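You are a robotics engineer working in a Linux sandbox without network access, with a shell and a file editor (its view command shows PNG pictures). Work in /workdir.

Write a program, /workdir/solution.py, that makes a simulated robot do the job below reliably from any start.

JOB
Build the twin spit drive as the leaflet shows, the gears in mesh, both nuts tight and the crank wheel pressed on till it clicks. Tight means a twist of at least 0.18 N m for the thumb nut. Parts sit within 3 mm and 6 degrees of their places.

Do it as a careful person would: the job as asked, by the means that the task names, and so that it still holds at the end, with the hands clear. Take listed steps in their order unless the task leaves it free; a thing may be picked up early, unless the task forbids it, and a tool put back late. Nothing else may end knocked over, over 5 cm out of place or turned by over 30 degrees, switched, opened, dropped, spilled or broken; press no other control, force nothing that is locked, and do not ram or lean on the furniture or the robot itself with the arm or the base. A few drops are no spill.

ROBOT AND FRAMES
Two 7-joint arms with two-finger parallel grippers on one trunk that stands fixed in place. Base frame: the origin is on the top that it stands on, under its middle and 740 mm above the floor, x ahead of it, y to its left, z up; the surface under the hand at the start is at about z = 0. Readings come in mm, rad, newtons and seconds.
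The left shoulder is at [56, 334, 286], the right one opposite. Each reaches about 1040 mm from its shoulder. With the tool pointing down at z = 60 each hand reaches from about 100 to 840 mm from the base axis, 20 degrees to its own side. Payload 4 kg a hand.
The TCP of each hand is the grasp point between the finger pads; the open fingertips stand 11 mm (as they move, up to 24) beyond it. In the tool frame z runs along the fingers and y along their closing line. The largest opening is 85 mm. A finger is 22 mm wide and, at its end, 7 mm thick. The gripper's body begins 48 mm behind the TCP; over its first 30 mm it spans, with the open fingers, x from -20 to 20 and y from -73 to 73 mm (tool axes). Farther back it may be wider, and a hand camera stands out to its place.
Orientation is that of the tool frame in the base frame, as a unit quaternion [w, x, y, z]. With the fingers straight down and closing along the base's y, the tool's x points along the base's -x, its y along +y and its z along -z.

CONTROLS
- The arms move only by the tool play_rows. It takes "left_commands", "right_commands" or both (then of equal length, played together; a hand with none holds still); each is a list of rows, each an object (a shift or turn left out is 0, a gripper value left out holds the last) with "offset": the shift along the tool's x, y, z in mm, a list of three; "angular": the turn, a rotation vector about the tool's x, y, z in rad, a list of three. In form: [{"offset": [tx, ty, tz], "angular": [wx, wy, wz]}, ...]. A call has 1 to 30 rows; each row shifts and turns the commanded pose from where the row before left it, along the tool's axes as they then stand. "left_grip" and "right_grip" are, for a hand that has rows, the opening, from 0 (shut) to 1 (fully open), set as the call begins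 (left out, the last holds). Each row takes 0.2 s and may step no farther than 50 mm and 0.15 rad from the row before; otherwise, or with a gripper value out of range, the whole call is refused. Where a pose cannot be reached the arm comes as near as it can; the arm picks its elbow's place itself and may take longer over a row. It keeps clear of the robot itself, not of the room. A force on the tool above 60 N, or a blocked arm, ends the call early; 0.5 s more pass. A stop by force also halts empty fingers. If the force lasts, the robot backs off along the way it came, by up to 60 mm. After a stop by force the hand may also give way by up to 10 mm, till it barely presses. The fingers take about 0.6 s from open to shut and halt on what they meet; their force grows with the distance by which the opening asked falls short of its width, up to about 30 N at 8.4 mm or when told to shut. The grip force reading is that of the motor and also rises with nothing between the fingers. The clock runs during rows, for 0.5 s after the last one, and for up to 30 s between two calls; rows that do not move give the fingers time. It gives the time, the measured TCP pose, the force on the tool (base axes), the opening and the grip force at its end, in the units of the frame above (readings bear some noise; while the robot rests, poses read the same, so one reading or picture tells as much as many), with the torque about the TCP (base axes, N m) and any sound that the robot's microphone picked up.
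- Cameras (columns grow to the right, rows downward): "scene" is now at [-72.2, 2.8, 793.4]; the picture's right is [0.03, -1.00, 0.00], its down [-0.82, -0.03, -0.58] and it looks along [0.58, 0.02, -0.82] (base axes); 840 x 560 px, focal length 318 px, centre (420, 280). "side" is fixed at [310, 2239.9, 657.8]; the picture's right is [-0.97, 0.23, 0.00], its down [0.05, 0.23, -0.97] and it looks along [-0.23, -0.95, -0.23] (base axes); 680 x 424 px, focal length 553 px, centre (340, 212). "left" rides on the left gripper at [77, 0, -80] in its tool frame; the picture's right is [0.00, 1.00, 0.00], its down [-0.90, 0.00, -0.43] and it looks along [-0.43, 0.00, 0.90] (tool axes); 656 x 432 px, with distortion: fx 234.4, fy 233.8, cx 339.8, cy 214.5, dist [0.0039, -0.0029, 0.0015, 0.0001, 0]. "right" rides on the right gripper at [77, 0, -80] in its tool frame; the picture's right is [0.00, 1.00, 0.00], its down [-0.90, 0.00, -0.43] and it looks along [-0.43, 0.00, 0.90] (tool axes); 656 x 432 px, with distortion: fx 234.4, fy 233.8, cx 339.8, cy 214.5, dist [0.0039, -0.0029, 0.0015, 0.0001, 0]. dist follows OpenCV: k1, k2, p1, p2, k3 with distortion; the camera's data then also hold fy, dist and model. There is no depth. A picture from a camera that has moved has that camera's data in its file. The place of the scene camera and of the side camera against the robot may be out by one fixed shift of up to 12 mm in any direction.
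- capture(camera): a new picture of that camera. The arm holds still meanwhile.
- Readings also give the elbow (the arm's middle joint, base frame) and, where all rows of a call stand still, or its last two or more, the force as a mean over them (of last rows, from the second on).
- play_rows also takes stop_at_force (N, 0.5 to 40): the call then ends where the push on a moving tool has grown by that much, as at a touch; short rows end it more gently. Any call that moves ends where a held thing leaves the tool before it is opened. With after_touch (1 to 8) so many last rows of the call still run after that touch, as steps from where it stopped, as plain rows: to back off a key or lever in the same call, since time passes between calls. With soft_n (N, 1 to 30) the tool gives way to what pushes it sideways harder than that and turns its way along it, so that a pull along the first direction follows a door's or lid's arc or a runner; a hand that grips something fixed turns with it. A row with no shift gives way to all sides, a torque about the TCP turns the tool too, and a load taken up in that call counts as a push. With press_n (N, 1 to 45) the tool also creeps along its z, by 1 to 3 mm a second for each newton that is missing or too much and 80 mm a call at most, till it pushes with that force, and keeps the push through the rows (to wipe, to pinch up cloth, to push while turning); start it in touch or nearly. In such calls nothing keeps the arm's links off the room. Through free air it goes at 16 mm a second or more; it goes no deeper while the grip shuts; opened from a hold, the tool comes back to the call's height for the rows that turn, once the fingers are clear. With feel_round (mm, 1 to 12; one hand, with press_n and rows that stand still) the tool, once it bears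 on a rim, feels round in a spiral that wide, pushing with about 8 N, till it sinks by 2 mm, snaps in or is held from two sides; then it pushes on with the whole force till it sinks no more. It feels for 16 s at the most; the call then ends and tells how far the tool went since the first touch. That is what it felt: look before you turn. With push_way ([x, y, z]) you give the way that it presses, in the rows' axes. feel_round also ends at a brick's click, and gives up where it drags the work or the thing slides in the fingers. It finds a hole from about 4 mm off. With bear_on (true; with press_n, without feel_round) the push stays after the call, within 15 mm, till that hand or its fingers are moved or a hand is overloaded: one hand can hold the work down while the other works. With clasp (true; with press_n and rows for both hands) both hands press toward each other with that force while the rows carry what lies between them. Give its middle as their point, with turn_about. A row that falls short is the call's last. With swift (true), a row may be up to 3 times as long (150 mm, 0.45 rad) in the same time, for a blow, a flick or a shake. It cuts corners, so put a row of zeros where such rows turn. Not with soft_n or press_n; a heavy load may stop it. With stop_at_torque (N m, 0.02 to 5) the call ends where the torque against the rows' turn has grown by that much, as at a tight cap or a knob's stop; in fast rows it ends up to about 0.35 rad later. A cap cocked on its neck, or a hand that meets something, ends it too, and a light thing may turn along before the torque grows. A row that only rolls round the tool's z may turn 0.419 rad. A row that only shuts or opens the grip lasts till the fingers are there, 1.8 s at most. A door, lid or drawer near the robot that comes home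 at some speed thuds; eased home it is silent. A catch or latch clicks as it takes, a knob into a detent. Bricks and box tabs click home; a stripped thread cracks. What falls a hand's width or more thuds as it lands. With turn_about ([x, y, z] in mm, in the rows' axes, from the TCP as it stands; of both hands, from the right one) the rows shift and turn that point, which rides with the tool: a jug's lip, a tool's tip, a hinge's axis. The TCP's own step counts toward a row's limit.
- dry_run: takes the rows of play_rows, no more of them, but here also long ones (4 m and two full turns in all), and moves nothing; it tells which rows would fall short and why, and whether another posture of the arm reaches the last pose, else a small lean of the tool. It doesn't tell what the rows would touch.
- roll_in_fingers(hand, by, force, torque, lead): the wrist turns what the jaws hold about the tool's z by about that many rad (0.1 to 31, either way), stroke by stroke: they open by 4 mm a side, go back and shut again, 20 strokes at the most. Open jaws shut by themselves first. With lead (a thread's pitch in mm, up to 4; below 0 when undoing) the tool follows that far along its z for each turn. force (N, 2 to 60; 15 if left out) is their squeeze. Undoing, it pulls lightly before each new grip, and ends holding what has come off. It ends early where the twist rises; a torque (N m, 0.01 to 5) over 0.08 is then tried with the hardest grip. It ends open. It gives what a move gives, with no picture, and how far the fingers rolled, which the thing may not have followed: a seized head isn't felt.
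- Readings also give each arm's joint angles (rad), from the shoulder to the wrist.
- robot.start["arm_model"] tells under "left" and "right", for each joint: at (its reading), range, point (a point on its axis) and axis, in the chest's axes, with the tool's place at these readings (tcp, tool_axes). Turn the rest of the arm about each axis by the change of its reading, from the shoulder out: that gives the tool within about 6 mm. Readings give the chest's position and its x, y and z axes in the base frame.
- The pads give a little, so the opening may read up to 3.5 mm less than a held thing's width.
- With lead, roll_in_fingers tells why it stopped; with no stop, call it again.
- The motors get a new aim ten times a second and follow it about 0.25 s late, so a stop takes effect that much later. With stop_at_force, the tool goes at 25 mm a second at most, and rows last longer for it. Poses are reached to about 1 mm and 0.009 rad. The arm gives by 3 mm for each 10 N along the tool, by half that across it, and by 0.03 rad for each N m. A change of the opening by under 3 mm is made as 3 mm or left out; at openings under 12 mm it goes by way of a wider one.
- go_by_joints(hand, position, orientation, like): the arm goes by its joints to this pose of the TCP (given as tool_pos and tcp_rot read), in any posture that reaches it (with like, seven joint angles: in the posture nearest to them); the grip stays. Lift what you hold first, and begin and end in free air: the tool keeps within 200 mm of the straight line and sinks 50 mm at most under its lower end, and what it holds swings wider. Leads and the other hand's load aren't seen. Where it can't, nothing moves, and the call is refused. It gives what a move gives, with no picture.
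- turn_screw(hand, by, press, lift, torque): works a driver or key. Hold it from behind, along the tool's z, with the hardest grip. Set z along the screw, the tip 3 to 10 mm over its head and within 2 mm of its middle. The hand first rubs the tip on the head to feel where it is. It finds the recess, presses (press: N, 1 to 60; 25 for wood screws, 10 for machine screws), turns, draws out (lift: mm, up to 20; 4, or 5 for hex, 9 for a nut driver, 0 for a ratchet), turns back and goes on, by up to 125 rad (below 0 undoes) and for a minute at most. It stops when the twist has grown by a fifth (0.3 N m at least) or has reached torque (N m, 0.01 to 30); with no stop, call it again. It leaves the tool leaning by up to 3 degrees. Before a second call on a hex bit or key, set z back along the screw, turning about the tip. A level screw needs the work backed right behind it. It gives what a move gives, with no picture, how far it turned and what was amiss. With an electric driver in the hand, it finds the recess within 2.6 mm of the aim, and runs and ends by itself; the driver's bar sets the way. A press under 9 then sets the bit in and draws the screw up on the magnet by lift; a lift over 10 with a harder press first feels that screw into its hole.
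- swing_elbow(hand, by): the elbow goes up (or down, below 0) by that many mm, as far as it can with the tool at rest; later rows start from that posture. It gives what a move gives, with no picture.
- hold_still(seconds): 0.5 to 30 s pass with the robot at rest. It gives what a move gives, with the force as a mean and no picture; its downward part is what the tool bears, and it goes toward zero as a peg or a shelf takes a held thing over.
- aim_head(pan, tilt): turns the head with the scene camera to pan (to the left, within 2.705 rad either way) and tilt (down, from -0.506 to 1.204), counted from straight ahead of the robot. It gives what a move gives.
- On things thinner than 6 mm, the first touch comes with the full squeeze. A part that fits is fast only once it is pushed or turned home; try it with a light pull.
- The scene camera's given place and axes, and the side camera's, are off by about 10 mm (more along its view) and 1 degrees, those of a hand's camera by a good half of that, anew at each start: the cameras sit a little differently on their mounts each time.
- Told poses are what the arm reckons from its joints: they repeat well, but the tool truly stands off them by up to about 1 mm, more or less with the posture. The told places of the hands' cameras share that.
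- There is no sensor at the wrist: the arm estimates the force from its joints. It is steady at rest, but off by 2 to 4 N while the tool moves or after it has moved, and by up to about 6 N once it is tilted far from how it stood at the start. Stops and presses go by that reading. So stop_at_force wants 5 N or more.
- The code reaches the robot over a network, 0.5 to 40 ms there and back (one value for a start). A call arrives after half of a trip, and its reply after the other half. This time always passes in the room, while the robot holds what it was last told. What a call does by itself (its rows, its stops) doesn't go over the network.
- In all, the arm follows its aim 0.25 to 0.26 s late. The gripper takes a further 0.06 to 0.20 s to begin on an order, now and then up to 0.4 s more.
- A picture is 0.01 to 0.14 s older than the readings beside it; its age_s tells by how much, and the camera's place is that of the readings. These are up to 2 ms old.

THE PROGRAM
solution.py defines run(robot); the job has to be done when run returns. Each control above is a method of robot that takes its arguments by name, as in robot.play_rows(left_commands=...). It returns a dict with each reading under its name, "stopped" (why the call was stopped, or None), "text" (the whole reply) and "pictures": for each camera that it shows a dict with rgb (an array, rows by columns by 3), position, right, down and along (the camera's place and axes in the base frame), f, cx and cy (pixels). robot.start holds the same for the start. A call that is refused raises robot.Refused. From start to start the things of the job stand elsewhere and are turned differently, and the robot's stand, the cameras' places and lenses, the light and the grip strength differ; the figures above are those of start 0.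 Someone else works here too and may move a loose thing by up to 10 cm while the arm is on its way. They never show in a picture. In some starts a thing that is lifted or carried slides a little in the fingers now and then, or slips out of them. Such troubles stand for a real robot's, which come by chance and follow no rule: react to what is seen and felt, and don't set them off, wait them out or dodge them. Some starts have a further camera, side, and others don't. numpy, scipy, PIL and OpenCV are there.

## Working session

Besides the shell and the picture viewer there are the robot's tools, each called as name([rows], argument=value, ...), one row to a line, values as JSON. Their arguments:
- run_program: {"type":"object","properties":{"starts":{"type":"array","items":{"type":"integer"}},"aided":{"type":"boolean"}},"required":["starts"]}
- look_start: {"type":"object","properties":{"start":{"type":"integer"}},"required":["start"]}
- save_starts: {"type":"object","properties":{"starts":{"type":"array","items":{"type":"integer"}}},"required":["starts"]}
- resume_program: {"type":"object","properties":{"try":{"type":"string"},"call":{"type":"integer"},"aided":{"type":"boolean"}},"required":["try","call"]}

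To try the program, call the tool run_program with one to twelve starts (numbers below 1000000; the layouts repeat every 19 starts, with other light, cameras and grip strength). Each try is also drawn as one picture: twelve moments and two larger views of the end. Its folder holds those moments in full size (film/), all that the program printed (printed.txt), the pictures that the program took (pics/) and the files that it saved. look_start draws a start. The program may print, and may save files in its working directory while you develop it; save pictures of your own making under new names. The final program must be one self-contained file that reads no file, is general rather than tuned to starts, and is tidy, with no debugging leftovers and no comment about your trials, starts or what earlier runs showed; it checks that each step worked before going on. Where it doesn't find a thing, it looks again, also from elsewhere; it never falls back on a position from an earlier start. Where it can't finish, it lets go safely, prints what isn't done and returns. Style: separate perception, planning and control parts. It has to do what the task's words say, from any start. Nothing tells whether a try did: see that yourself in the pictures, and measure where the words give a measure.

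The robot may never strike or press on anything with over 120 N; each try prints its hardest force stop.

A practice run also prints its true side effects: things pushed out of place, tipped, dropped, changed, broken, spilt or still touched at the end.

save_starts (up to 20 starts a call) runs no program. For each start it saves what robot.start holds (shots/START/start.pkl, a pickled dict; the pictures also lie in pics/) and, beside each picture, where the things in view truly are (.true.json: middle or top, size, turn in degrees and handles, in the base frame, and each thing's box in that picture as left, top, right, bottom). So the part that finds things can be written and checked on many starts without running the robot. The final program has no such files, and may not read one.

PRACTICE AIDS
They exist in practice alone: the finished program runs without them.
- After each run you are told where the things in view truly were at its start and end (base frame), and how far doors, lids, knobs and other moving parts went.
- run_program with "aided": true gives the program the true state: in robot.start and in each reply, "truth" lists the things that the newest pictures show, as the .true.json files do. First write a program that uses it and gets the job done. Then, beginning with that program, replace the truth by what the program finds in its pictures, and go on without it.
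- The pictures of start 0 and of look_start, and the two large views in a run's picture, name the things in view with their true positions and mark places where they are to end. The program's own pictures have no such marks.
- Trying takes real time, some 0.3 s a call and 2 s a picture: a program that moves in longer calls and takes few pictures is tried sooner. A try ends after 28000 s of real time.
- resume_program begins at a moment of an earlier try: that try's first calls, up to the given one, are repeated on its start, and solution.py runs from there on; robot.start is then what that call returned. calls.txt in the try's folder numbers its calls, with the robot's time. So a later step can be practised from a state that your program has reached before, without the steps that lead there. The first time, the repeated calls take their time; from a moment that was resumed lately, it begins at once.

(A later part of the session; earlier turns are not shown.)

run_program(starts=[71,75,77,78,80,83,84,85,87,88,92,93], aided=true)

```text
start 71: the program ran to its end; ended at 832 s after 266 calls; force stops 0; side effects: none; picture: runs/020_start71/film.png
truly, at the start (base frame, mm): spit drive plate middle [548.0, -38.0, 30.0], turned 25.0 degrees; spit gear middle [598.0, -475.0, 28.0], turned -17.0 degrees; idler gear middle [428.0, -448.0, 22.0], turned -178.0 degrees; drive gear middle [541.0, -369.0, 35.0], turned 91.0 degrees; idler gear middle [406.0, -265.0, 22.0], turned -161.0 degrees; spit gear middle [488.0, -267.0, 31.0], turned -127.0 degrees; spacer sleeve middle [590.0, 243.0, 23.0], turned 92.0 degrees; spacer sleeve middle [568.0, 185.0, 23.0], turned 124.0 degrees; bearing bridge middle [453.0, 259.0, 24.0], turned 98.0 degrees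; thumb nut middle [531.0, 382.0, 17.0], turned 66.0 degrees; thumb nut middle [538.0, 127.0, 12.0], turned -84.0 degrees; crank wheel middle [574.0, 305.0, 27.0], turned 163.0 degrees; spit drive leaflet middle [271.0, 70.0, 133.0], turned 91.0 degrees; bridge board middle [511.0, 268.0, 10.0], turned 98.0 degrees; gear board middle [491.0, -370.0, 9.0], turned 91.0 degrees
truly, at the end (base frame, mm): spit drive plate middle [548.0, -38.0, 30.0], turned 25.0 degrees; spit gear middle [478.0, -75.0, 36.0], turned 38.0 degrees; idler gear middle [575.0, -3.0, 27.0], turned 125.0 degrees; drive gear middle [550.0, -42.0, 40.0], turned 162.0 degrees; idler gear middle [504.0, -36.0, 27.0], turned -114.0 degrees; spit gear middle [621.0, -9.0, 36.0], turned -145.0 degrees; spacer sleeve middle [437.0, -94.0, 28.0], turned -70.0 degrees; spacer sleeve middle [662.0, 10.0, 28.0], turned 104.0 degrees; bearing bridge middle [550.0, -42.0, 44.0], turned 25.0 degrees; thumb nut middle [662.0, 11.0, 55.0], turned 85.0 degrees; thumb nut middle [437.0, -94.0, 55.0], turned -85.0 degrees; crank wheel middle [550.0, -42.0, 70.0], turned 104.0 degrees; green t-shirt middle [360.0, -683.0, 32.0], its own corners (two of the hem, then the upper outer ends) [[355.0, -604.0, 1.0], [364.0, -676.0, 1.0], [261.0, -732.0, 1.0], [436.0, -628.0, 1.0]], the middle of its top edge [337.0, -767.0, 5.0], 20% lying open; gear board middle [491.0, -370.0, 9.0], turned 91.0 degrees
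266 The spit drive is built.
266 real 1956 cpu 86 sim 831.8

start 75: the program ran to its end; ended at 988 s after 300 calls; force stops 0; side effects: none; picture: runs/020_start75/film.png
truly, at the start (base frame, mm): spit drive plate middle [541.0, 7.0, 30.0], turned -26.0 degrees; spit gear middle [476.0, -438.0, 31.0], turned -176.0 degrees; idler gear middle [424.0, -340.0, 22.0], turned -126.0 degrees; drive gear middle [590.0, -290.0, 35.0], turned -10.0 degrees; idler gear middle [511.0, -285.0, 22.0], turned 158.0 degrees; spit gear middle [620.0, -188.0, 28.0], turned -145.0 degrees; spacer sleeve middle [633.0, 184.0, 9.0], turned 92.0 degrees; spacer sleeve middle [600.0, 253.0, 23.0], turned -123.0 degrees; bearing bridge middle [452.0, 310.0, 24.0], turned 92.0 degrees; thumb nut middle [527.0, 457.0, 11.0], turned 8.0 degrees; thumb nut middle [516.0, 277.0, 17.0], turned 92.0 degrees; crank wheel middle [604.0, 323.0, 27.0], turned 157.0 degrees; bridge board middle [510.0, 312.0, 10.0], turned 92.0 degrees; gear board middle [511.0, -315.0, 9.0], turned 89.0 degrees; spit drive leaflet middle [190.0, 53.0, 133.0], turned 87.0 degrees
truly, at the end (base frame, mm): spit drive plate middle [541.0, 7.0, 30.0], turned -26.0 degrees; spit gear middle [610.0, -31.0, 36.0], turned -106.0 degrees; idler gear middle [515.0, 42.0, 27.0], turned -132.0 degrees; drive gear middle [539.0, 3.0, 40.0], turned -3.0 degrees; idler gear middle [585.0, 8.0, 27.0], turned 148.0 degrees; spit gear middle [469.0, 38.0, 36.0], turned -124.0 degrees; spacer sleeve middle [428.0, 58.0, 28.0], turned -21.0 degrees; spacer sleeve middle [651.0, -51.0, 28.0], turned -42.0 degrees; bearing bridge middle [540.0, 3.0, 44.0], turned -26.0 degrees; thumb nut middle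 [428.0, 58.0, 55.0], turned -80.0 degrees; thumb nut middle [651.0, -51.0, 55.0], turned 110.0 degrees; crank wheel middle [539.0, 3.0, 70.0], turned 107.0 degrees; green t-shirt middle [359.0, -633.0, 32.0], its own corners (two of the hem, then the upper outer ends) [[355.0, -554.0, 1.0], [363.0, -626.0, 1.0], [261.0, -682.0, 1.0], [436.0, -578.0, 1.0]], the middle of its top edge [337.0, -717.0, 5.0], 20% lying open
61 Trying again: the spit gear is no longer where it was.
300 The spit drive is built.
300 real 2107 cpu 147 sim 988.2

start 77: the program ran to its end; ended at 833 s after 261 calls; force stops 0; side effects: none; picture: runs/020_start77/film.png
truly, at the start (base frame, mm): spit drive plate middle [497.0, 196.0, 30.0], turned -162.0 degrees; spit gear middle [306.0, -207.0, 31.0], turned -14.0 degrees; idler gear middle [245.0, -24.0, 22.0], turned 167.0 degrees; drive gear middle [369.0, -102.0, 35.0], turned 44.0 degrees; idler gear middle [312.0, 25.0, 22.0], turned 79.0 degrees; spit gear middle [435.0, -37.0, 31.0], turned 44.0 degrees; spacer sleeve middle [749.0, 396.0, 23.0], turned 148.0 degrees; spacer sleeve middle [782.0, 273.0, 9.0], turned 135.0 degrees; bearing bridge middle [716.0, 446.0, 24.0], turned 44.0 degrees; thumb nut middle [772.0, 339.0, 17.0], turned 44.0 degrees; thumb nut middle [815.0, 362.0, 17.0], turned -100.0 degrees; crank wheel middle [866.0, 445.0, 27.0], turned -13.0 degrees; spit drive leaflet middle [364.0, 427.0, 133.0], turned 39.0 degrees; bridge board middle [757.0, 405.0, 10.0], turned 44.0 degrees; gear board middle [334.0, -66.0, 9.0], turned 44.0 degrees
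truly, at the end (base frame, mm): spit drive plate middle [497.0, 196.0, 30.0], turned -162.0 degrees; spit gear middle [571.0, 225.0, 36.0], turned 31.0 degrees; idler gear middle [541.0, 190.0, 27.0], turned -118.0 degrees; drive gear middle [496.0, 200.0, 40.0], turned 107.0 degrees; idler gear middle [467.0, 165.0, 27.0], turned 81.0 degrees; spit gear middle [422.0, 176.0, 36.0], turned 74.0 degrees; spacer sleeve middle [378.0, 161.0, 28.0], turned 123.0 degrees; spacer sleeve middle [614.0, 239.0, 28.0], turned 58.0 degrees; bearing bridge middle [497.0, 200.0, 44.0], turned 18.0 degrees; thumb nut middle [378.0, 161.0, 55.0], turned -80.0 degrees; thumb nut middle [614.0, 239.0, 55.0], turned -132.0 degrees; crank wheel middle [496.0, 200.0, 70.0], turned -103.0 degrees; spit drive leaflet middle [364.0, 427.0, 133.0], turned 39.0 degrees
134 REFUSED 134 go_by_joints it found no way there; nothing moved
260 The spit drive is built.
260 real 1848 cpu 91 sim 833.5

start 78: the program ran to its end; ended at 860 s after 264 calls; force stops 0; side effects: none; picture: runs/020_start78/film.png
truly, at the start (base frame, mm): spit drive plate middle [484.0, 138.0, 30.0], turned 85.0 degrees; spit gear middle [522.0, -307.0, 28.0], turned 49.0 degrees; idler gear middle [517.0, -109.0, 22.0], turned 85.0 degrees; drive gear middle [578.0, -168.0, 35.0], turned 86.0 degrees; idler gear middle [441.0, -278.0, 22.0], turned -119.0 degrees; spit gear middle [425.0, -100.0, 28.0], turned 21.0 degrees; spacer sleeve middle [615.0, 460.0, 13.0], turned 15.0 degrees; spacer sleeve middle [571.0, 578.0, 23.0], turned -31.0 degrees; bearing bridge middle [453.0, 462.0, 24.0], turned 92.0 degrees; thumb nut middle [546.0, 395.0, 17.0], turned -91.0 degrees; thumb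 nut middle [613.0, 521.0, 9.0], turned -104.0 degrees; crank wheel middle [544.0, 510.0, 27.0], turned 92.0 degrees; bridge board middle [511.0, 464.0, 10.0], turned 92.0 degrees; gear board middle [528.0, -165.0, 9.0], turned 86.0 degrees; spit drive leaflet middle [266.0, 250.0, 133.0], turned 85.0 degrees
truly, at the end (base frame, mm): spit drive plate middle [484.0, 138.0, 30.0], turned 85.0 degrees; spit gear middle [481.0, 59.0, 36.0], turned 81.0 degrees; idler gear middle [468.0, 179.0, 27.0], turned -113.0 degrees; drive gear middle [488.0, 137.0, 40.0], turned 92.0 degrees; idler gear middle [461.0, 100.0, 27.0], turned -26.0 degrees; spit gear middle [495.0, 216.0, 36.0], turned -56.0 degrees; spacer sleeve middle [499.0, 261.0, 28.0], turned -21.0 degrees; bearing bridge middle [487.0, 137.0, 44.0], turned 85.0 degrees; thumb nut middle [499.0, 261.0, 55.0], turned -125.0 degrees; thumb nut middle [477.0, 14.0, 55.0], turned 143.0 degrees; crank wheel middle [488.0, 137.0, 70.0], turned 9.0 degrees; green t-shirt middle [359.0, -483.0, 32.0], its own corners (two of the hem, then the upper outer ends) [[355.0, -404.0, 1.0], [363.0, -476.0, 1.0], [261.0, -532.0, 1.0], [436.0, -428.0, 1.0]], the middle of its top edge [337.0, -567.0, 5.0], 20% lying open; bridge board middle [510.0, 464.0, 10.0], turned 92.0 degrees; spit drive leaflet middle [266.0, 250.0, 133.0], turned 85.0 degrees
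264 The spit drive is built.
264 real 1809 cpu 86 sim 860.1

start 80: the program ran to its end; ended at 797 s after 252 calls; force stops 0; side effects: none; picture: runs/020_start80/film.png
truly, at the start (base frame, mm): spit drive plate middle [505.0, 45.0, 30.0], turned 165.0 degrees; spit gear middle [501.0, -378.0, 31.0], turned -9.0 degrees; idler gear middle [464.0, -265.0, 22.0], turned -53.0 degrees; drive gear middle [572.0, -271.0, 35.0], turned 83.0 degrees; idler gear middle [442.0, -158.0, 22.0], turned 17.0 degrees; spit gear middle [535.0, -152.0, 31.0], turned -10.0 degrees; spacer sleeve middle [506.0, 379.0, 23.0], turned -37.0 degrees; spacer sleeve middle [547.0, 493.0, 23.0], turned -40.0 degrees; bearing bridge middle [442.0, 416.0, 24.0], turned 75.0 degrees; thumb nut middle [563.0, 324.0, 17.0], turned 37.0 degrees; thumb nut middle [524.0, 255.0, 17.0], turned 61.0 degrees; crank wheel middle [606.0, 384.0, 24.0], turned -157.0 degrees; spit drive leaflet middle [185.0, 38.0, 133.0], turned 85.0 degrees; bridge board middle [498.0, 401.0, 10.0], turned 75.0 degrees; gear board middle [523.0, -265.0, 9.0], turned 83.0 degrees
truly, at the end (base frame, mm): spit drive plate middle [505.0, 45.0, 30.0], turned 165.0 degrees; spit gear middle [582.0, 28.0, 36.0], turned -4.0 degrees; idler gear middle [538.0, 16.0, 27.0], turned -43.0 degrees; drive gear middle [506.0, 49.0, 40.0], turned 142.0 degrees; idler gear middle [462.0, 36.0, 27.0], turned 16.0 degrees; spit gear middle [430.0, 70.0, 36.0], turned 39.0 degrees; spacer sleeve middle [387.0, 81.0, 28.0], turned -98.0 degrees; spacer sleeve middle [625.0, 16.0, 28.0], turned -115.0 degrees; bearing bridge middle [505.0, 49.0, 44.0], turned -16.0 degrees; thumb nut middle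 [626.0, 16.0, 55.0], turned 29.0 degrees; thumb nut middle [386.0, 81.0, 55.0], turned -7.0 degrees; crank wheel middle [506.0, 49.0, 70.0], turned 178.0 degrees; green t-shirt middle [359.0, -583.0, 32.0], its own corners (two of the hem, then the upper outer ends) [[355.0, -504.0, 1.0], [363.0, -576.0, 1.0], [261.0, -632.0, 1.0], [436.0, -528.0, 1.0]], the middle of its top edge [337.0, -667.0, 5.0], 20% lying open; bridge board middle [498.0, 401.0, 10.0], turned 75.0 degrees
252 The spit drive is built.
252 real 1717 cpu 79 sim 797.1

start 83: the program ran to its end; ended at 904 s after 293 calls; force stops 0; side effects: none; picture: runs/020_start83/film.png
truly, at the start (base frame, mm): spit drive plate middle [519.0, -156.0, 30.0], turned 71.0 degrees; spit gear middle [572.0, -577.0, 31.0], turned -166.0 degrees; idler gear middle [493.0, -567.0, 22.0], turned -176.0 degrees; drive gear middle [605.0, -468.0, 35.0], turned 107.0 degrees; idler gear middle [475.0, -463.0, 22.0], turned 84.0 degrees; spit gear middle [577.0, -379.0, 31.0], turned 107.0 degrees; spacer sleeve middle [554.0, 43.0, 23.0], turned -25.0 degrees; spacer sleeve middle [617.0, 61.0, 9.0], turned -95.0 degrees; bearing bridge middle [441.0, 168.0, 24.0], turned 92.0 degrees; thumb nut middle [581.0, 284.0, 17.0], turned 172.0 degrees; thumb nut middle [514.0, 117.0, 17.0], turned 38.0 degrees; crank wheel middle [571.0, 215.0, 27.0], turned 111.0 degrees; bridge board middle [499.0, 170.0, 10.0], turned 92.0 degrees; spit drive leaflet middle [228.0, -44.0, 133.0], turned 105.0 degrees; gear board middle [557.0, -483.0, 9.0], turned 107.0 degrees
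truly, at the end (base frame, mm): spit drive plate middle [519.0, -156.0, 30.0], turned 71.0 degrees; spit gear middle [497.0, -232.0, 36.0], turned -97.0 degrees; idler gear middle [487.0, -187.0, 27.0], turned -138.0 degrees; drive gear middle [523.0, -158.0, 40.0], turned 115.0 degrees; idler gear middle [513.0, -113.0, 27.0], turned 133.0 degrees; spit gear middle [549.0, -84.0, 36.0], turned 172.0 degrees; spacer sleeve middle [564.0, -41.0, 28.0], turned 49.0 degrees; spacer sleeve middle [482.0, -275.0, 28.0], turned 106.0 degrees; bearing bridge middle [523.0, -157.0, 44.0], turned 70.0 degrees; thumb nut middle [482.0, -275.0, 55.0], turned 35.0 degrees; thumb nut middle [564.0, -41.0, 55.0], turned 26.0 degrees; crank wheel middle [523.0, -158.0, 70.0], turned 124.0 degrees; green t-shirt middle [359.0, -783.0, 32.0], its own corners (two of the hem, then the upper outer ends) [[355.0, -704.0, 1.0], [363.0, -776.0, 1.0], [261.0, -832.0, 1.0], [436.0, -728.0, 1.0]], the middle of its top edge [337.0, -867.0, 5.0], 20% lying open; gear board middle [557.0, -483.0, 9.0], turned 107.0 degrees
256 Trying again: the crank wheel is no longer where it was.
293 The spit drive is built.
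293 real 2176 cpu 79 sim 904.5

start 84: the program ran to its end; ended at 648 s after 257 calls; force stops 0; side effects: spit drive spacer0 on the floor; picture: runs/020_start84/film.png
truly, at the start (base frame, mm): spit drive plate middle [492.0, -13.0, 30.0], turned 164.0 degrees; spit gear middle [564.0, -441.0, 28.0], turned -168.0 degrees; idler gear middle [358.0, -352.0, 20.0], turned 178.0 degrees; drive gear middle [385.0, -224.0, 35.0], turned -31.0 degrees; idler gear middle [415.0, -430.0, 22.0], turned -78.0 degrees; spit gear middle [479.0, -280.0, 31.0], turned 178.0 degrees; spacer sleeve middle [521.0, 408.0, 23.0], turned 98.0 degrees; spacer sleeve middle [450.0, 387.0, 23.0], turned -15.0 degrees; bearing bridge middle [392.0, 276.0, 24.0], turned 99.0 degrees; thumb nut middle [512.0, 259.0, 17.0], turned 99.0 degrees; thumb nut middle [460.0, 186.0, 18.0], turned 126.0 degrees; crank wheel middle [477.0, 335.0, 27.0], turned 99.0 degrees; gear board middle [460.0, -312.0, 9.0], turned 90.0 degrees; bridge board middle [449.0, 285.0, 10.0], turned 99.0 degrees; spit drive leaflet middle [174.0, 7.0, 133.0], turned 88.0 degrees
truly, at the end (base frame, mm): spit drive plate middle [492.0, -13.0, 30.0], turned 164.0 degrees; spit gear middle [568.0, -30.0, 36.0], turned -122.0 degrees; idler gear middle [524.0, -43.0, 27.0], turned 76.0 degrees; drive gear middle [493.0, -9.0, 40.0], turned -45.0 degrees; idler gear middle [448.0, -21.0, 27.0], turned 21.0 degrees; spit gear middle [417.0, 12.0, 36.0], turned -170.0 degrees; spacer sleeve middle [593.0, 74.0, -727.0], turned -135.0 degrees; spacer sleeve middle [374.0, 24.0, 28.0], turned -138.0 degrees; bearing bridge middle [392.0, 276.0, 24.0], turned 99.0 degrees; thumb nut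 middle [512.0, 259.0, 17.0], turned 99.0 degrees; thumb nut middle [460.0, 186.0, 18.0], turned 126.0 degrees; crank wheel middle [477.0, 335.0, 27.0], turned 99.0 degrees; green t-shirt middle [309.0, -633.0, 32.0], its own corners (two of the hem, then the upper outer ends) [[305.0, -554.0, 1.0], [313.0, -626.0, 1.0], [211.0, -682.0, 1.0], [386.0, -578.0, 1.0]], the middle of its top edge [287.0, -717.0, 5.0], 20% lying open
137 Trying again: the spacer sleeve has slipped out of the fingers.
222 Trying again: no grip was found that brings the spacer sleeve to its place.
256 Giving up: the spacer sleeve was not found.
257 Not done: spacer sleeve, bearing bridge, thumb nut, thumb nut, crank wheel.
257 real 1409 cpu 156 sim 647.5

start 85: the program ran to its end; ended at 902 s after 265 calls; force stops 0; side effects: none; picture: runs/020_start85/film.png
truly, at the start (base frame, mm): spit drive plate middle [441.0, 84.0, 30.0], turned 175.0 degrees; spit gear middle [559.0, -439.0, 31.0], turned -176.0 degrees; idler gear middle [553.0, -186.0, 22.0], turned 169.0 degrees; drive gear middle [527.0, -312.0, 35.0], turned 89.0 degrees; idler gear middle [398.0, -349.0, 22.0], turned 153.0 degrees; spit gear middle [448.0, -428.0, 31.0], turned 94.0 degrees; spacer sleeve middle [443.0, 383.0, 23.0], turned 178.0 degrees; spacer sleeve middle [456.0, 350.0, 23.0], turned 33.0 degrees; bearing bridge middle [394.0, 310.0, 24.0], turned 91.0 degrees; thumb nut middle [479.0, 456.0, 11.0], turned -87.0 degrees; thumb nut middle [534.0, 275.0, 17.0], turned 116.0 degrees; crank wheel middle [514.0, 355.0, 27.0], turned -179.0 degrees; bridge board middle [452.0, 312.0, 10.0], turned 91.0 degrees; spit drive leaflet middle [170.0, 56.0, 133.0], turned 91.0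 degrees; gear board middle [477.0, -312.0, 9.0], turned 89.0 degrees
truly, at the end (base frame, mm): spit drive plate middle [441.0, 84.0, 30.0], turned 175.0 degrees; spit gear middle [520.0, 81.0, 36.0], turned -75.0 degrees; idler gear middle [400.0, 67.0, 27.0], turned -169.0 degrees; drive gear middle [441.0, 88.0, 40.0], turned 114.0 degrees; idler gear middle [478.0, 60.0, 27.0], turned 171.0 degrees; spit gear middle [363.0, 95.0, 36.0], turned -168.0 degrees; bearing bridge middle [442.0, 88.0, 44.0], turned -5.0 degrees; thumb nut middle [565.0, 77.0, 55.0], turned 78.0 degrees; thumb nut middle [318.0, 99.0, 55.0], turned 73.0 degrees; crank wheel middle [441.0, 88.0, 70.0], turned 143.0 degrees; green t-shirt middle [309.0, -633.0, 32.0], its own corners (two of the hem, then the upper outer ends) [[305.0, -554.0, 1.0], [313.0, -626.0, 1.0], [211.0, -682.0, 1.0], [386.0, -578.0, 1.0]], the middle of its top edge [287.0, -717.0, 5.0], 20% lying open
265 The spit drive is built.
265 real 2076 cpu 77 sim 901.9

start 87: the program ran to its end; ended at 975 s after 329 calls; force stops 0; side effects: none; picture: runs/020_start87/film.png
truly, at the start (base frame, mm): spit drive plate middle [458.0, 43.0, 30.0], turned 140.0 degrees; spit gear middle [146.0, -197.0, 31.0], turned -34.0 degrees; idler gear middle [210.0, -136.0, 22.0], turned 9.0 degrees; drive gear middle [277.0, -188.0, 35.0], turned 40.0 degrees; idler gear middle [141.0, -97.0, 19.0], turned 118.0 degrees; spit gear middle [273.0, -13.0, 31.0], turned 45.0 degrees; spacer sleeve middle [710.0, 242.0, 23.0], turned -157.0 degrees; spacer sleeve middle [689.0, 180.0, 9.0], turned 108.0 degrees; bearing bridge middle [631.0, 369.0, 24.0], turned 42.0 degrees; thumb nut middle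 [660.0, 276.0, 17.0], turned -133.0 degrees; thumb nut middle [788.0, 347.0, 17.0], turned 139.0 degrees; crank wheel middle [726.0, 331.0, 27.0], turned 42.0 degrees; spit drive leaflet middle [356.0, 350.0, 133.0], turned 46.0 degrees; bridge board middle [669.0, 326.0, 10.0], turned 42.0 degrees; gear board middle [245.0, -149.0, 9.0], turned 40.0 degrees
truly, at the end (base frame, mm): spit drive plate middle [458.0, 43.0, 30.0], turned 140.0 degrees; spit gear middle [521.0, -4.0, 36.0], turned 50.0 degrees; idler gear middle [415.0, 53.0, 27.0], turned 46.0 degrees; drive gear middle [461.0, 46.0, 40.0], turned 105.0 degrees; idler gear middle [476.0, 3.0, 27.0], turned -84.0 degrees; spit gear middle [400.0, 96.0, 36.0], turned 91.0 degrees; spacer sleeve middle [366.0, 125.0, 28.0], turned -80.0 degrees; spacer sleeve middle [556.0, -33.0, 28.0], turned 86.0 degrees; bearing bridge middle [460.0, 46.0, 44.0], turned -40.0 degrees; thumb nut middle [365.0, 125.0, 55.0], turned 136.0 degrees; thumb nut middle [556.0, -33.0, 55.0], turned 58.0 degrees; crank wheel middle [461.0, 46.0, 70.0], turned -40.0 degrees; spit drive leaflet middle [356.0, 350.0, 133.0], turned 46.0 degrees
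152 Trying again: the spacer sleeve is no longer where it was.
329 The spit drive is built.
329 real 2112 cpu 127 sim 975.2

start 88: the program ran to its end; ended at 1031 s after 322 calls; force stops 0; side effects: none; picture: runs/020_start88/film.png
truly, at the start (base frame, mm): spit drive plate middle [399.0, 196.0, 30.0], turned -122.0 degrees; spit gear middle [815.0, 252.0, 31.0], turned 75.0 degrees; idler gear middle [745.0, 101.0, 19.0], turned 17.0 degrees; drive gear middle [688.0, 249.0, 35.0], turned -171.0 degrees; idler gear middle [641.0, 163.0, 22.0], turned -114.0 degrees; spit gear middle [596.0, 234.0, 31.0], turned -171.0 degrees; spacer sleeve middle [129.0, 229.0, 23.0], turned -97.0 degrees; spacer sleeve middle [224.0, 231.0, 9.0], turned -89.0 degrees; bearing bridge middle [78.0, 101.0, 24.0], turned -178.0 degrees; thumb nut middle [14.0, 259.0, 12.0], turned 23.0 degrees; thumb nut middle [66.0, 187.0, 17.0], turned -95.0 degrees; crank wheel middle [-23.0, 185.0, 27.0], turned 12.0 degrees; spit drive leaflet middle [437.0, -99.0, 133.0], turned 172.0 degrees; bridge board middle [75.0, 159.0, 10.0], turned -178.0 degrees
truly, at the end (base frame, mm): spit drive plate middle [399.0, 196.0, 30.0], turned -122.0 degrees; spit gear middle [437.0, 264.0, 36.0], turned -20.0 degrees; idler gear middle [437.0, 218.0, 27.0], turned -41.0 degrees; drive gear middle [395.0, 198.0, 40.0], turned 104.0 degrees; idler gear middle [395.0, 152.0, 27.0], turned -94.0 degrees; spit gear middle [354.0, 131.0, 36.0], turned 158.0 degrees; spacer sleeve middle [329.0, 93.0, 28.0], turned 3.0 degrees; bearing bridge middle [396.0, 198.0, 44.0], turned -123.0 degrees; thumb nut middle [461.0, 303.0, 55.0], turned 86.0 degrees; thumb nut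 middle [330.0, 93.0, 55.0], turned -178.0 degrees; crank wheel middle [395.0, 198.0, 70.0], turned -75.0 degrees
238 REFUSED 238 go_by_joints it found no way there; nothing moved
239 REFUSED 239 go_by_joints it found no way there; nothing moved
290 Trying again: the right arm finds no way.
290 Trying again: the right arm finds no way.
320 The spit drive is built.
320 real 2131 cpu 105 sim 1030.6

start 92: the program ran to its end; ended at 899 s after 286 calls; force stops 0; side effects: none; picture: runs/020_start92/film.png
truly, at the start (base frame, mm): spit drive plate middle [488.0, 31.0, 30.0], turned -20.0 degrees; spit gear middle [529.0, -404.0, 31.0], turned 41.0 degrees; idler gear middle [366.0, -349.0, 23.0], turned -137.0 degrees; drive gear middle [476.0, -284.0, 35.0], turned 96.0 degrees; idler gear middle [356.0, -222.0, 22.0], turned -27.0 degrees; spit gear middle [466.0, -192.0, 31.0], turned 96.0 degrees; spacer sleeve middle [523.0, 184.0, 23.0], turned -116.0 degrees; spacer sleeve middle [472.0, 416.0, 23.0], turned 101.0 degrees; bearing bridge middle [443.0, 307.0, 24.0], turned 99.0 degrees; thumb nut middle [554.0, 362.0, 17.0], turned -35.0 degrees; thumb nut middle [546.0, 278.0, 17.0], turned 22.0 degrees; crank wheel middle [533.0, 437.0, 27.0], turned -53.0 degrees; bridge board middle [500.0, 316.0, 10.0], turned 99.0 degrees; spit drive leaflet middle [180.0, 24.0, 133.0], turned 86.0 degrees; gear board middle [427.0, -290.0, 9.0], turned 96.0 degrees
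truly, at the end (base frame, mm): spit drive plate middle [488.0, 31.0, 30.0], turned -20.0 degrees; spit gear middle [413.0, 55.0, 36.0], turned 90.0 degrees; idler gear middle [458.0, 64.0, 27.0], turned -23.0 degrees; drive gear middle [487.0, 27.0, 40.0], turned 100.0 degrees; idler gear middle [531.0, 36.0, 27.0], turned -5.0 degrees; spit gear middle [560.0, 0.0, 36.0], turned 132.0 degrees; spacer sleeve middle [603.0, -16.0, 28.0], turned -150.0 degrees; spacer sleeve middle [370.0, 70.0, 28.0], turned 56.0 degrees; bearing bridge middle [487.0, 27.0, 44.0], turned 160.0 degrees; thumb nut middle [370.0, 71.0, 55.0], turned -127.0 degrees; thumb nut middle [603.0, -16.0, 55.0], turned -67.0 degrees; crank wheel middle [487.0, 27.0, 70.0], turned -52.0 degrees; green t-shirt middle [309.0, -633.0, 32.0], its own corners (two of the hem, then the upper outer ends) [[305.0, -554.0, 1.0], [313.0, -626.0, 1.0], [211.0, -682.0, 1.0], [386.0, -578.0, 1.0]], the middle of its top edge [287.0, -717.0, 5.0], 20% lying open
70 Trying again: the spit gear has slipped out of the fingers.
286 The spit drive is built.
286 real 1845 cpu 114 sim 898.6

start 93: the program ran to its end; ended at 842 s after 259 calls; force stops 0; side effects: none; picture: runs/020_start93/film.png
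truly, at the start (base frame, mm): spit drive plate middle [509.0, 201.0, 30.0], turned 31.0 degrees; spit gear middle [231.0, -152.0, 31.0], turned 34.0 degrees; idler gear middle [168.0, -63.0, 22.0], turned -154.0 degrees; drive gear middle [309.0, -100.0, 35.0], turned 34.0 degrees; idler gear middle [256.0, 17.0, 22.0], turned 180.0 degrees; spit gear middle [386.0, -48.0, 31.0], turned 34.0 degrees; spacer sleeve middle [699.0, 309.0, 23.0], turned 162.0 degrees; spacer sleeve middle [750.0, 402.0, 23.0], turned -46.0 degrees; bearing bridge middle [719.0, 433.0, 24.0], turned 45.0 degrees; thumb nut middle [754.0, 258.0, 17.0], turned -32.0 degrees; thumb nut middle [896.0, 459.0, 12.0], turned 155.0 degrees; crank wheel middle [868.0, 352.0, 25.0], turned -97.0 degrees; spit drive leaflet middle [377.0, 449.0, 133.0], turned 46.0 degrees; bridge board middle [760.0, 392.0, 10.0], turned 45.0 degrees; notched spit rest middle [569.0, 545.0, -141.0], turned 45.0 degrees; gear board middle [281.0, -59.0, 9.0], turned 34.0 degrees
truly, at the end (base frame, mm): spit drive plate middle [509.0, 201.0, 30.0], turned 31.0 degrees; spit gear middle [443.0, 157.0, 36.0], turned 98.0 degrees; idler gear middle [464.0, 198.0, 27.0], turned -45.0 degrees; drive gear middle [511.0, 198.0, 40.0], turned 37.0 degrees; idler gear middle [532.0, 239.0, 27.0], turned -25.0 degrees; spit gear middle [577.0, 238.0, 36.0], turned 49.0 degrees; spacer sleeve middle [405.0, 134.0, 28.0], turned -149.0 degrees; bearing bridge middle [511.0, 199.0, 44.0], turned 31.0 degrees; thumb nut middle [617.0, 262.0, 55.0], turned -103.0 degrees; thumb nut middle [405.0, 134.0, 55.0], turned -11.0 degrees; crank wheel middle [511.0, 198.0, 70.0], turned -171.0 degrees; spit drive leaflet middle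 [377.0, 449.0, 133.0], turned 46.0 degrees
259 The spit drive is built.
259 real 1829 cpu 79 sim 841.6
```

```bash
cd /workdir && dev/brief.sh runs/020_start84 runs/020_start88 runs/020_start87 | cut -c1-260; awk '$1>=126&&$1<=150' runs/020_start84/trace.txt | cut -c1-200
```

```text
runs/020_start84
 cal 0.8 cal 0.84
24 drive t90: L0.48 L0.43 h.48(+0.5,-1.1,+0) h.53 h.52 P-0.4/.45
41 spit t122: pick5 L0.45 L0.48 h.56(+0.5,-1.1,+0) h.57 h.60 P0.1/.43
58 spit t150: pick5 L0.43 L0.45 h.61 place11 h.63(+1.0,-1.3,+0) h.62 P0.3/.43
75 idler t179: pick7 L0.50 L0.52 h.55(+0.3,-1.2,+0) placeNone h.60 h.59 P0.5/.49
91 idler t206: pick7 L0.55 L0.60 h.84 place36 h.73 h.78 g2.1 W6 P-0.1/.52
109 space t249: L0.57 L0.65 h.65 h.54 h.56 P-1.3/.49
127 space t284: pick12 L0.60 L0.65 h.93 place11 <thud> [137 Trying again: the spacer sleeve has slipped out of the fingers.] find- find- find- find- find- find- find- find- find- find- find- find- find- find- find- find- find- find find pickNone [222 Trying ag
runs/020_start88
 cal 0.65 cal 0.83
34 drive t107: L0.48 L0.49 h.46 place1 h.43 h.44 P0.9/.30
53 spit t147: pick12 L0.41 L0.40 h.54(+0.6,-1.1,+0) h.50 h.53 P0.3/.44
70 spit t175: pick12 L0.44 L0.41 h.59(+1.5,-1.5,-0) place12 h.54 h.51 P0.3/.48
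87 idler t209: pick10 L0.41 L0.37 h.56(-1.4,+0.2,+0) h.48 h.48 P0.7/.50
103 idler t237: pick10 L0.58 L0.48 h.70 place25 h.55 h.54 P-0.2/.51
120 space t269: pick12 pick36 L0.50 L0.62 h.89 place12 h.62 h.57 P0.3/.49
139 space t320: pick36 L0.46 L0.48 h.62(-1.3,+1.6,-1) place54 h.75 h.92(+2.2,+6.1,-13) g44.6 W6 W6 W6 W6 P0.3/.30
162 beari t382: L0.51 L0.39 h.87(-1.6,+2.5,+0) h.72 h.79 g4.0 W6 P-0.7/.55
182 thumb t433: pick12 pickNone L0.50 L0.73 h.86(-0.9,+1.1,+0) place11 h.87 h.87 g1.7 P6.5/.44 R13.7 R15.7 R7.8!
225 thumb t666: pickNone L0.55 L0.61 h.68(-4.2,+6.8,-1) place38 [238 REFUSED 238 go_by_joints it found no way there; nothing moved] [239 REFUSED 239 go_by_joints it found no way there; nothing moved] h.68(+1.4,-3.1,+2) L0.82 L0.40 L0.64 h.85 place2 h.79 h.73 P
288 crank t959: [290 Trying again: the right arm finds no way.] [290 Trying again: the right arm finds no way.] L0.60 L0.56 h.62(-1.0,+1.1,+1) place1 h.63 h.60 W19 W24 P0.3/.41 W25 <snap> [320 The spit drive is built.] [320 real 2131 cpu 105 sim 1030.6]
runs/020_start87
 cal 0.59 cal 0.79
27 drive t91: L0.51 L0.54 h.53 place1 h.47 h.44 P0.0/.46
44 spit t127: L0.47 L0.48 h.59(+0.5,-1.6,+0) place1 h.44 h.48 P-0.6/.48
61 spit t152: L0.39 L0.30 h.57(+0.6,-1.1,-0) h.44 h.53 g19.0 W6 P-0.2/.51
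79 idler t183: pick2 L0.43 L0.43 h.58 h.58(+0.8,-1.4,+1) h.55 g1.7 P0.3/.50
95 idler t210: pick2 L0.58 L0.47 h.76 place25 h.59(+1.1,-1.0,-1) h.61 g2.5 W6 P0.2/.55
113 space t245: pickNone L0.52 L0.64 h.88 h.64 h.58 P0.1/.42
130 space t278: pickNone pick45 pickNone pickNone pick45 pickNone pick45 pickNone pickNone pickNone pickNone pickNone pickNone pick45 pickNone pick45 pickNone pickNone pickNone pickNone pickNone L0.50 L0.53 h.86(-0.4,-1.1,-0) h.88 L0.54 pick45 L0.63 L0.00 [152
182 beari t421: L0.65 L0.42 h.85(-0.3,+1.5,+0) h.69 h.81 P0.1/.54
201 thumb t451: pick12 L0.70 L0.64 h.82 place1 h.74 h.77 P7.1/.56 R15.1 R15.7 R6.9!
244 thumb t682: pick12 L0.71 g1.8 L0.66 h.66 place12 h.65 h.66 P7.5/.42 R14.8 R15.7 R7.4!
301 crank t929: L0.54 L0.54 h.65 place1 h.57 h.56 W19 W24 P1.1/.37 W25 <snap> [329 The spit drive is built.] [329 real 2112 cpu 127 sim 975.2]
126   . play l {n: 7} [373.1, 24.8, 108.3] F [-0.3, -0.5, -0.7] w 29.9 t 284.6  
127 plate [ 0.89  0.88 -0.22] -0.1 
127 on_post spacer sleeve [-0.27 -0.11 -1.26] t0.4 L0.49
127 PRINT The spacer sleeve is on.
127 === step 6 spacer sleeve t 284.6 real 795
127 plan pick spacer sleeve left [518.23 403.03  42.97] tilt12 open36 c4.1 pitch12 3s
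128   . play l {n: 1, grip: 0.42} [372.8, 24.8, 108.3] F [0.5, -0.3, -0.3] w 36.0 t 288.5  
129   . go_b l  [518.1, 403.1, 125.0] F [1.7, -3.2, -1.7] w 36.0 t 291.6  
130 follow spacer sleeve [519.85 407.56  10.  ] t0.0 y-6.3 L0.60
131   . play l {n: 5, stop_at_force: 8} [518.1, 403.2, 69.1] F [0.4, -2.4, 1.6] w 36.0 t 294.4  
131 gap -0.1
132 follow spacer sleeve [520.22 407.66  10.  ] t0.0 y-3.8 L0.65
133   . play l {n: 8, stop_at_force: 8} [518.9, 402.7, 43.3] F [1.0, -0.4, 1.8] w 36.0 t 296.6  
133 gap 0.3
134   . play l {n: 1, grip: 0.0} [518.9, 402.7, 43.1] F [0.7, -0.8, 1.5] w 17.6 t 297.6  
135   . play l {n: 7} [518.6, 402.6, 121.7] F [1.1, -1.0, -2.1] w 17.6 t 299.4  
136 inhand spacer sleeve [ 1.87 -0.   33.44] -> [ 1.8   0.01 32.92] pitch -12.0->-11.4 roll -0.1 a0.93
136 plan place left [607.11 -40.68  47.62] tilt11 open30 c5.7
137   . go_b l  [619.0, 86.0, 121.1] F [-2.4, -3.0, -1.8] w 0.0 t 302.4 stopped (left hand): the held thing left the tool; the commanded pose is now the measured  ['heard: thud']
137 PRINT Trying again: the spacer sleeve has slipped out of the fingers.
138   . play l {n: 1, grip: 1.0} [621.6, 94.1, 121.5] F [-0.1, -2.2, 0.0] w 85.3 t 304.2  
139   . go_b l  [623.5, 208.2, 269.2] F [-1.5, -0.1, -1.7] w 85.3 t 307.5  
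141   . go_b l  [329.8, 560.7, 370.2] F [1.6, -1.3, -1.2] w 85.3 t 312.4  
142   . play r {n: 1, grip: 1.0} [330.2, -560.1, 370.1] F [0.4, 0.6, -2.6] w 85.0 t 313.6  
143   . go_b r  [623.3, -75.2, 167.9] F [-1.8, -1.2, -1.3] w 85.0 t 316.9  
144 find spacer sleeve 2 [] 2s
145   . go_b r  [490.2, -29.9, 243.7] F [0.5, -2.1, -1.5] w 85.0 t 321.8  
146 find spacer sleeve 3 [] 3s
147   . go_b r  [330.3, -560.2, 370.3] F [-0.2, 0.2, -2.5] w 85.0 t 329.5  
148   . go_b l  [711.6, 86.4, 269.0] F [0.8, -0.4, -1.9] w 85.3 t 333.4  
150   . go_b l  [698.7, -9.4, 117.1] F [-0.4, -1.3, 0.8] w 85.3 t 336.8  
```

View /workdir/runs/020_start84/film.png

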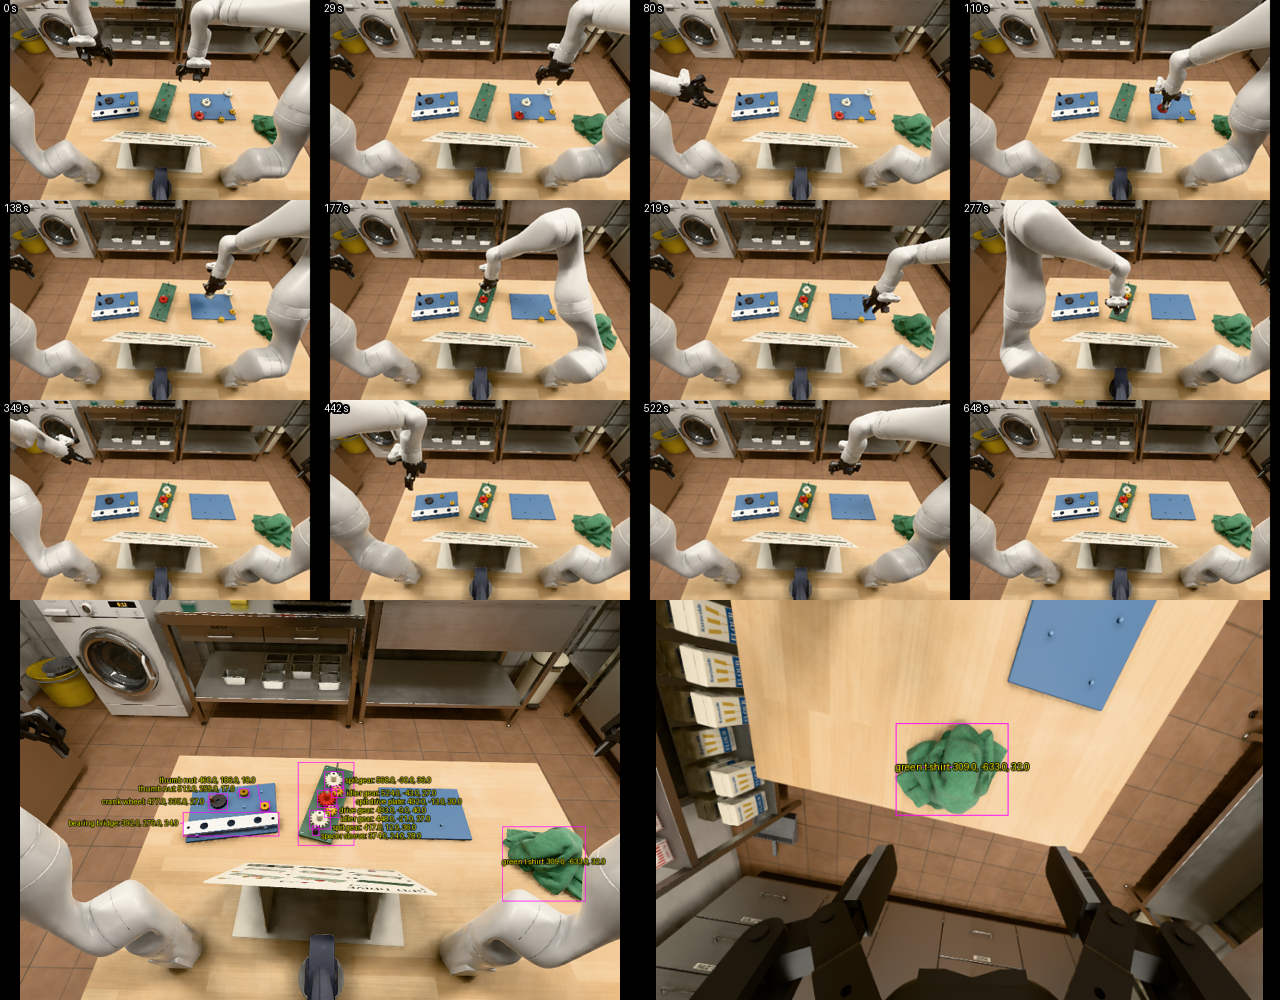

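```bash
cd /workdir/dev && cat tr.py logs.py | head -60; grep -H "held thing left\|slipped out" ../runs/0*/trace.txt | grep -v PRINT | cut -c9-170
```

```text
from logs import *
d,name,a,b='/workdir/runs/'+sys.argv[1],sys.argv[2],int(sys.argv[3]),int(sys.argv[4]);last=None;t=0
for r in records(d):
    if r[0]=='call' and a<=r[1]<=b:
        t=r[4].get('clock',t)
        o=[([round(x) for x in t['centre']],t.get('tilt'),t.get('yaw')) for t in r[4].get('truth',[]) if t['name'].startswith(name)]
        if o and o!=last: print(r[1],t,o);last=o
from common import *
def records(d):
    f=open(os.path.join(d,'log.pkl'),'rb')
    while True:
        try: yield pickle.load(f)
        except EOFError: return
def load_survey(d):
    """views by tag, calibrated lenses, truth"""
    L={};views=[];truth=[];R={}
    for r in records(d):
        if r[0]=='start':
            R.update(r[1]);L={c:Lens() for c in r[1]['pictures']};first={c:View(p,L[c],R.get(c+'_grip_width')) for c,p in r[1]['pictures'].items()};rep=r[1]
        elif r[0]=='call':
            rep=r[4];R.update(rep)
            if r[2]=='capture':
                c=r[3]['camera'];v=View(rep['pictures'][c],L[c],R.get(c+'_grip_width'));v.cam=c;v.n=r[1];v.tag='';views.append(v)
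        elif r[0]=='tag': views[-1].tag=r[2]
        for t in rep.get('truth',[]):
            if not any(o['name']==t['name'] and o['centre']==t['centre'] for o in truth): truth.append(t)
    plate=spot_plate(list(first.values()))
    for h in HANDS:
        W=[v for v in views if v.tag=='plate' and v.cam==h]
        p,a=calibrate(W,plate)
        if a>.5: plate=p
    return first,views,plate,truth
SURVEYS=sorted(glob.glob('/workdir/runs/01[12]_*'),key=lambda d:int(d.split('start')[1]))
def survey(d):
    os.makedirs('/tmp/sv',exist_ok=True);f='/tmp/sv/'+os.path.basename(d)
    if not os.path.exists(f):
        first,V,plate,T=load_survey(d)
        for v in list(first.values())+V: v._cache={}
        pickle.dump((first,V,plate,T),open(f,'wb'))
    r=pickle.load(open(f,'rb'))
    for v in list(r[0].values())+r[1]: v.screens=[]
    return r
KINDS={k.name:k for k in(GEAR_BOARD,BRIDGE_BOARD,DRIVE_GEAR,SPIT_GEAR,IDLER,SLEEVE,BRIDGE,NUT,CRANK)};KINDS['spit drive plate']=PLATE
016_start39/trace.txt:68   . play l {n: 7} [308.0, -204.6, 128.2] F [-0.8, 0.1, -0.2] w 0.0 t 166.1 stopped in row 7 (left hand): the held thing left the tool; th
016_start39/trace.txt:275   . go_b l  [671.2, 289.8, 134.9] F [-0.2, 0.5, -1.0] w 0.0 t 896.1 stopped (left hand): the held thing left the tool; the commanded pos
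016_start43/trace.txt:166   . go_b l  [506.3, 209.7, 142.3] F [-0.2, 0.4, 1.0] w 0.0 t 406.3 stopped (left hand): the held thing left the tool; the commanded pose
018_start68/trace.txt:33   . play l {n: 7} [277.4, -187.8, 125.0] F [-1.6, 0.2, 0.2] w 0.0 t 92.4 stopped in row 7 (left hand): the held thing left the tool; the 
018_start68/trace.txt:139   . go_b l  [610.0, 163.2, 126.1] F [-1.0, -0.7, 0.5] w 0.0 t 313.2 stopped (left hand): the held thing left the tool; the commanded pos
018_start68/trace.txt:227   . play r {n: 9, stop_at_force: 8} [395.5, -39.2, 99.4] F [3.0, -1.8, -0.8] w 0.0 t 599.9 stopped in row 3 (right hand): the held thing
018_start70/trace.txt:75   . go_b l  [-51.5, -138.9, 145.7] F [0.1, 0.8, 0.0] w 0.0 t 191.1 stopped (left hand): the held thing left the tool; the commanded pose 
018_start70/trace.txt:283   . go_b r  [511.6, -176.2, 119.1] F [0.1, 0.3, -1.2] w 0.0 t 933.9 stopped (right hand): the held thing left the tool; the commanded po
020_start84/trace.txt:137   . go_b l  [619.0, 86.0, 121.1] F [-2.4, -3.0, -1.8] w 0.0 t 302.4 stopped (left hand): the held thing left the tool; the commanded pos
020_start92/trace.txt:70   . play r {n: 7} [527.8, -404.4, 125.1] F [0.7, -0.5, 0.2] w 0.0 t 167.7 stopped in row 7 (right hand): the held thing left the tool; th
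```

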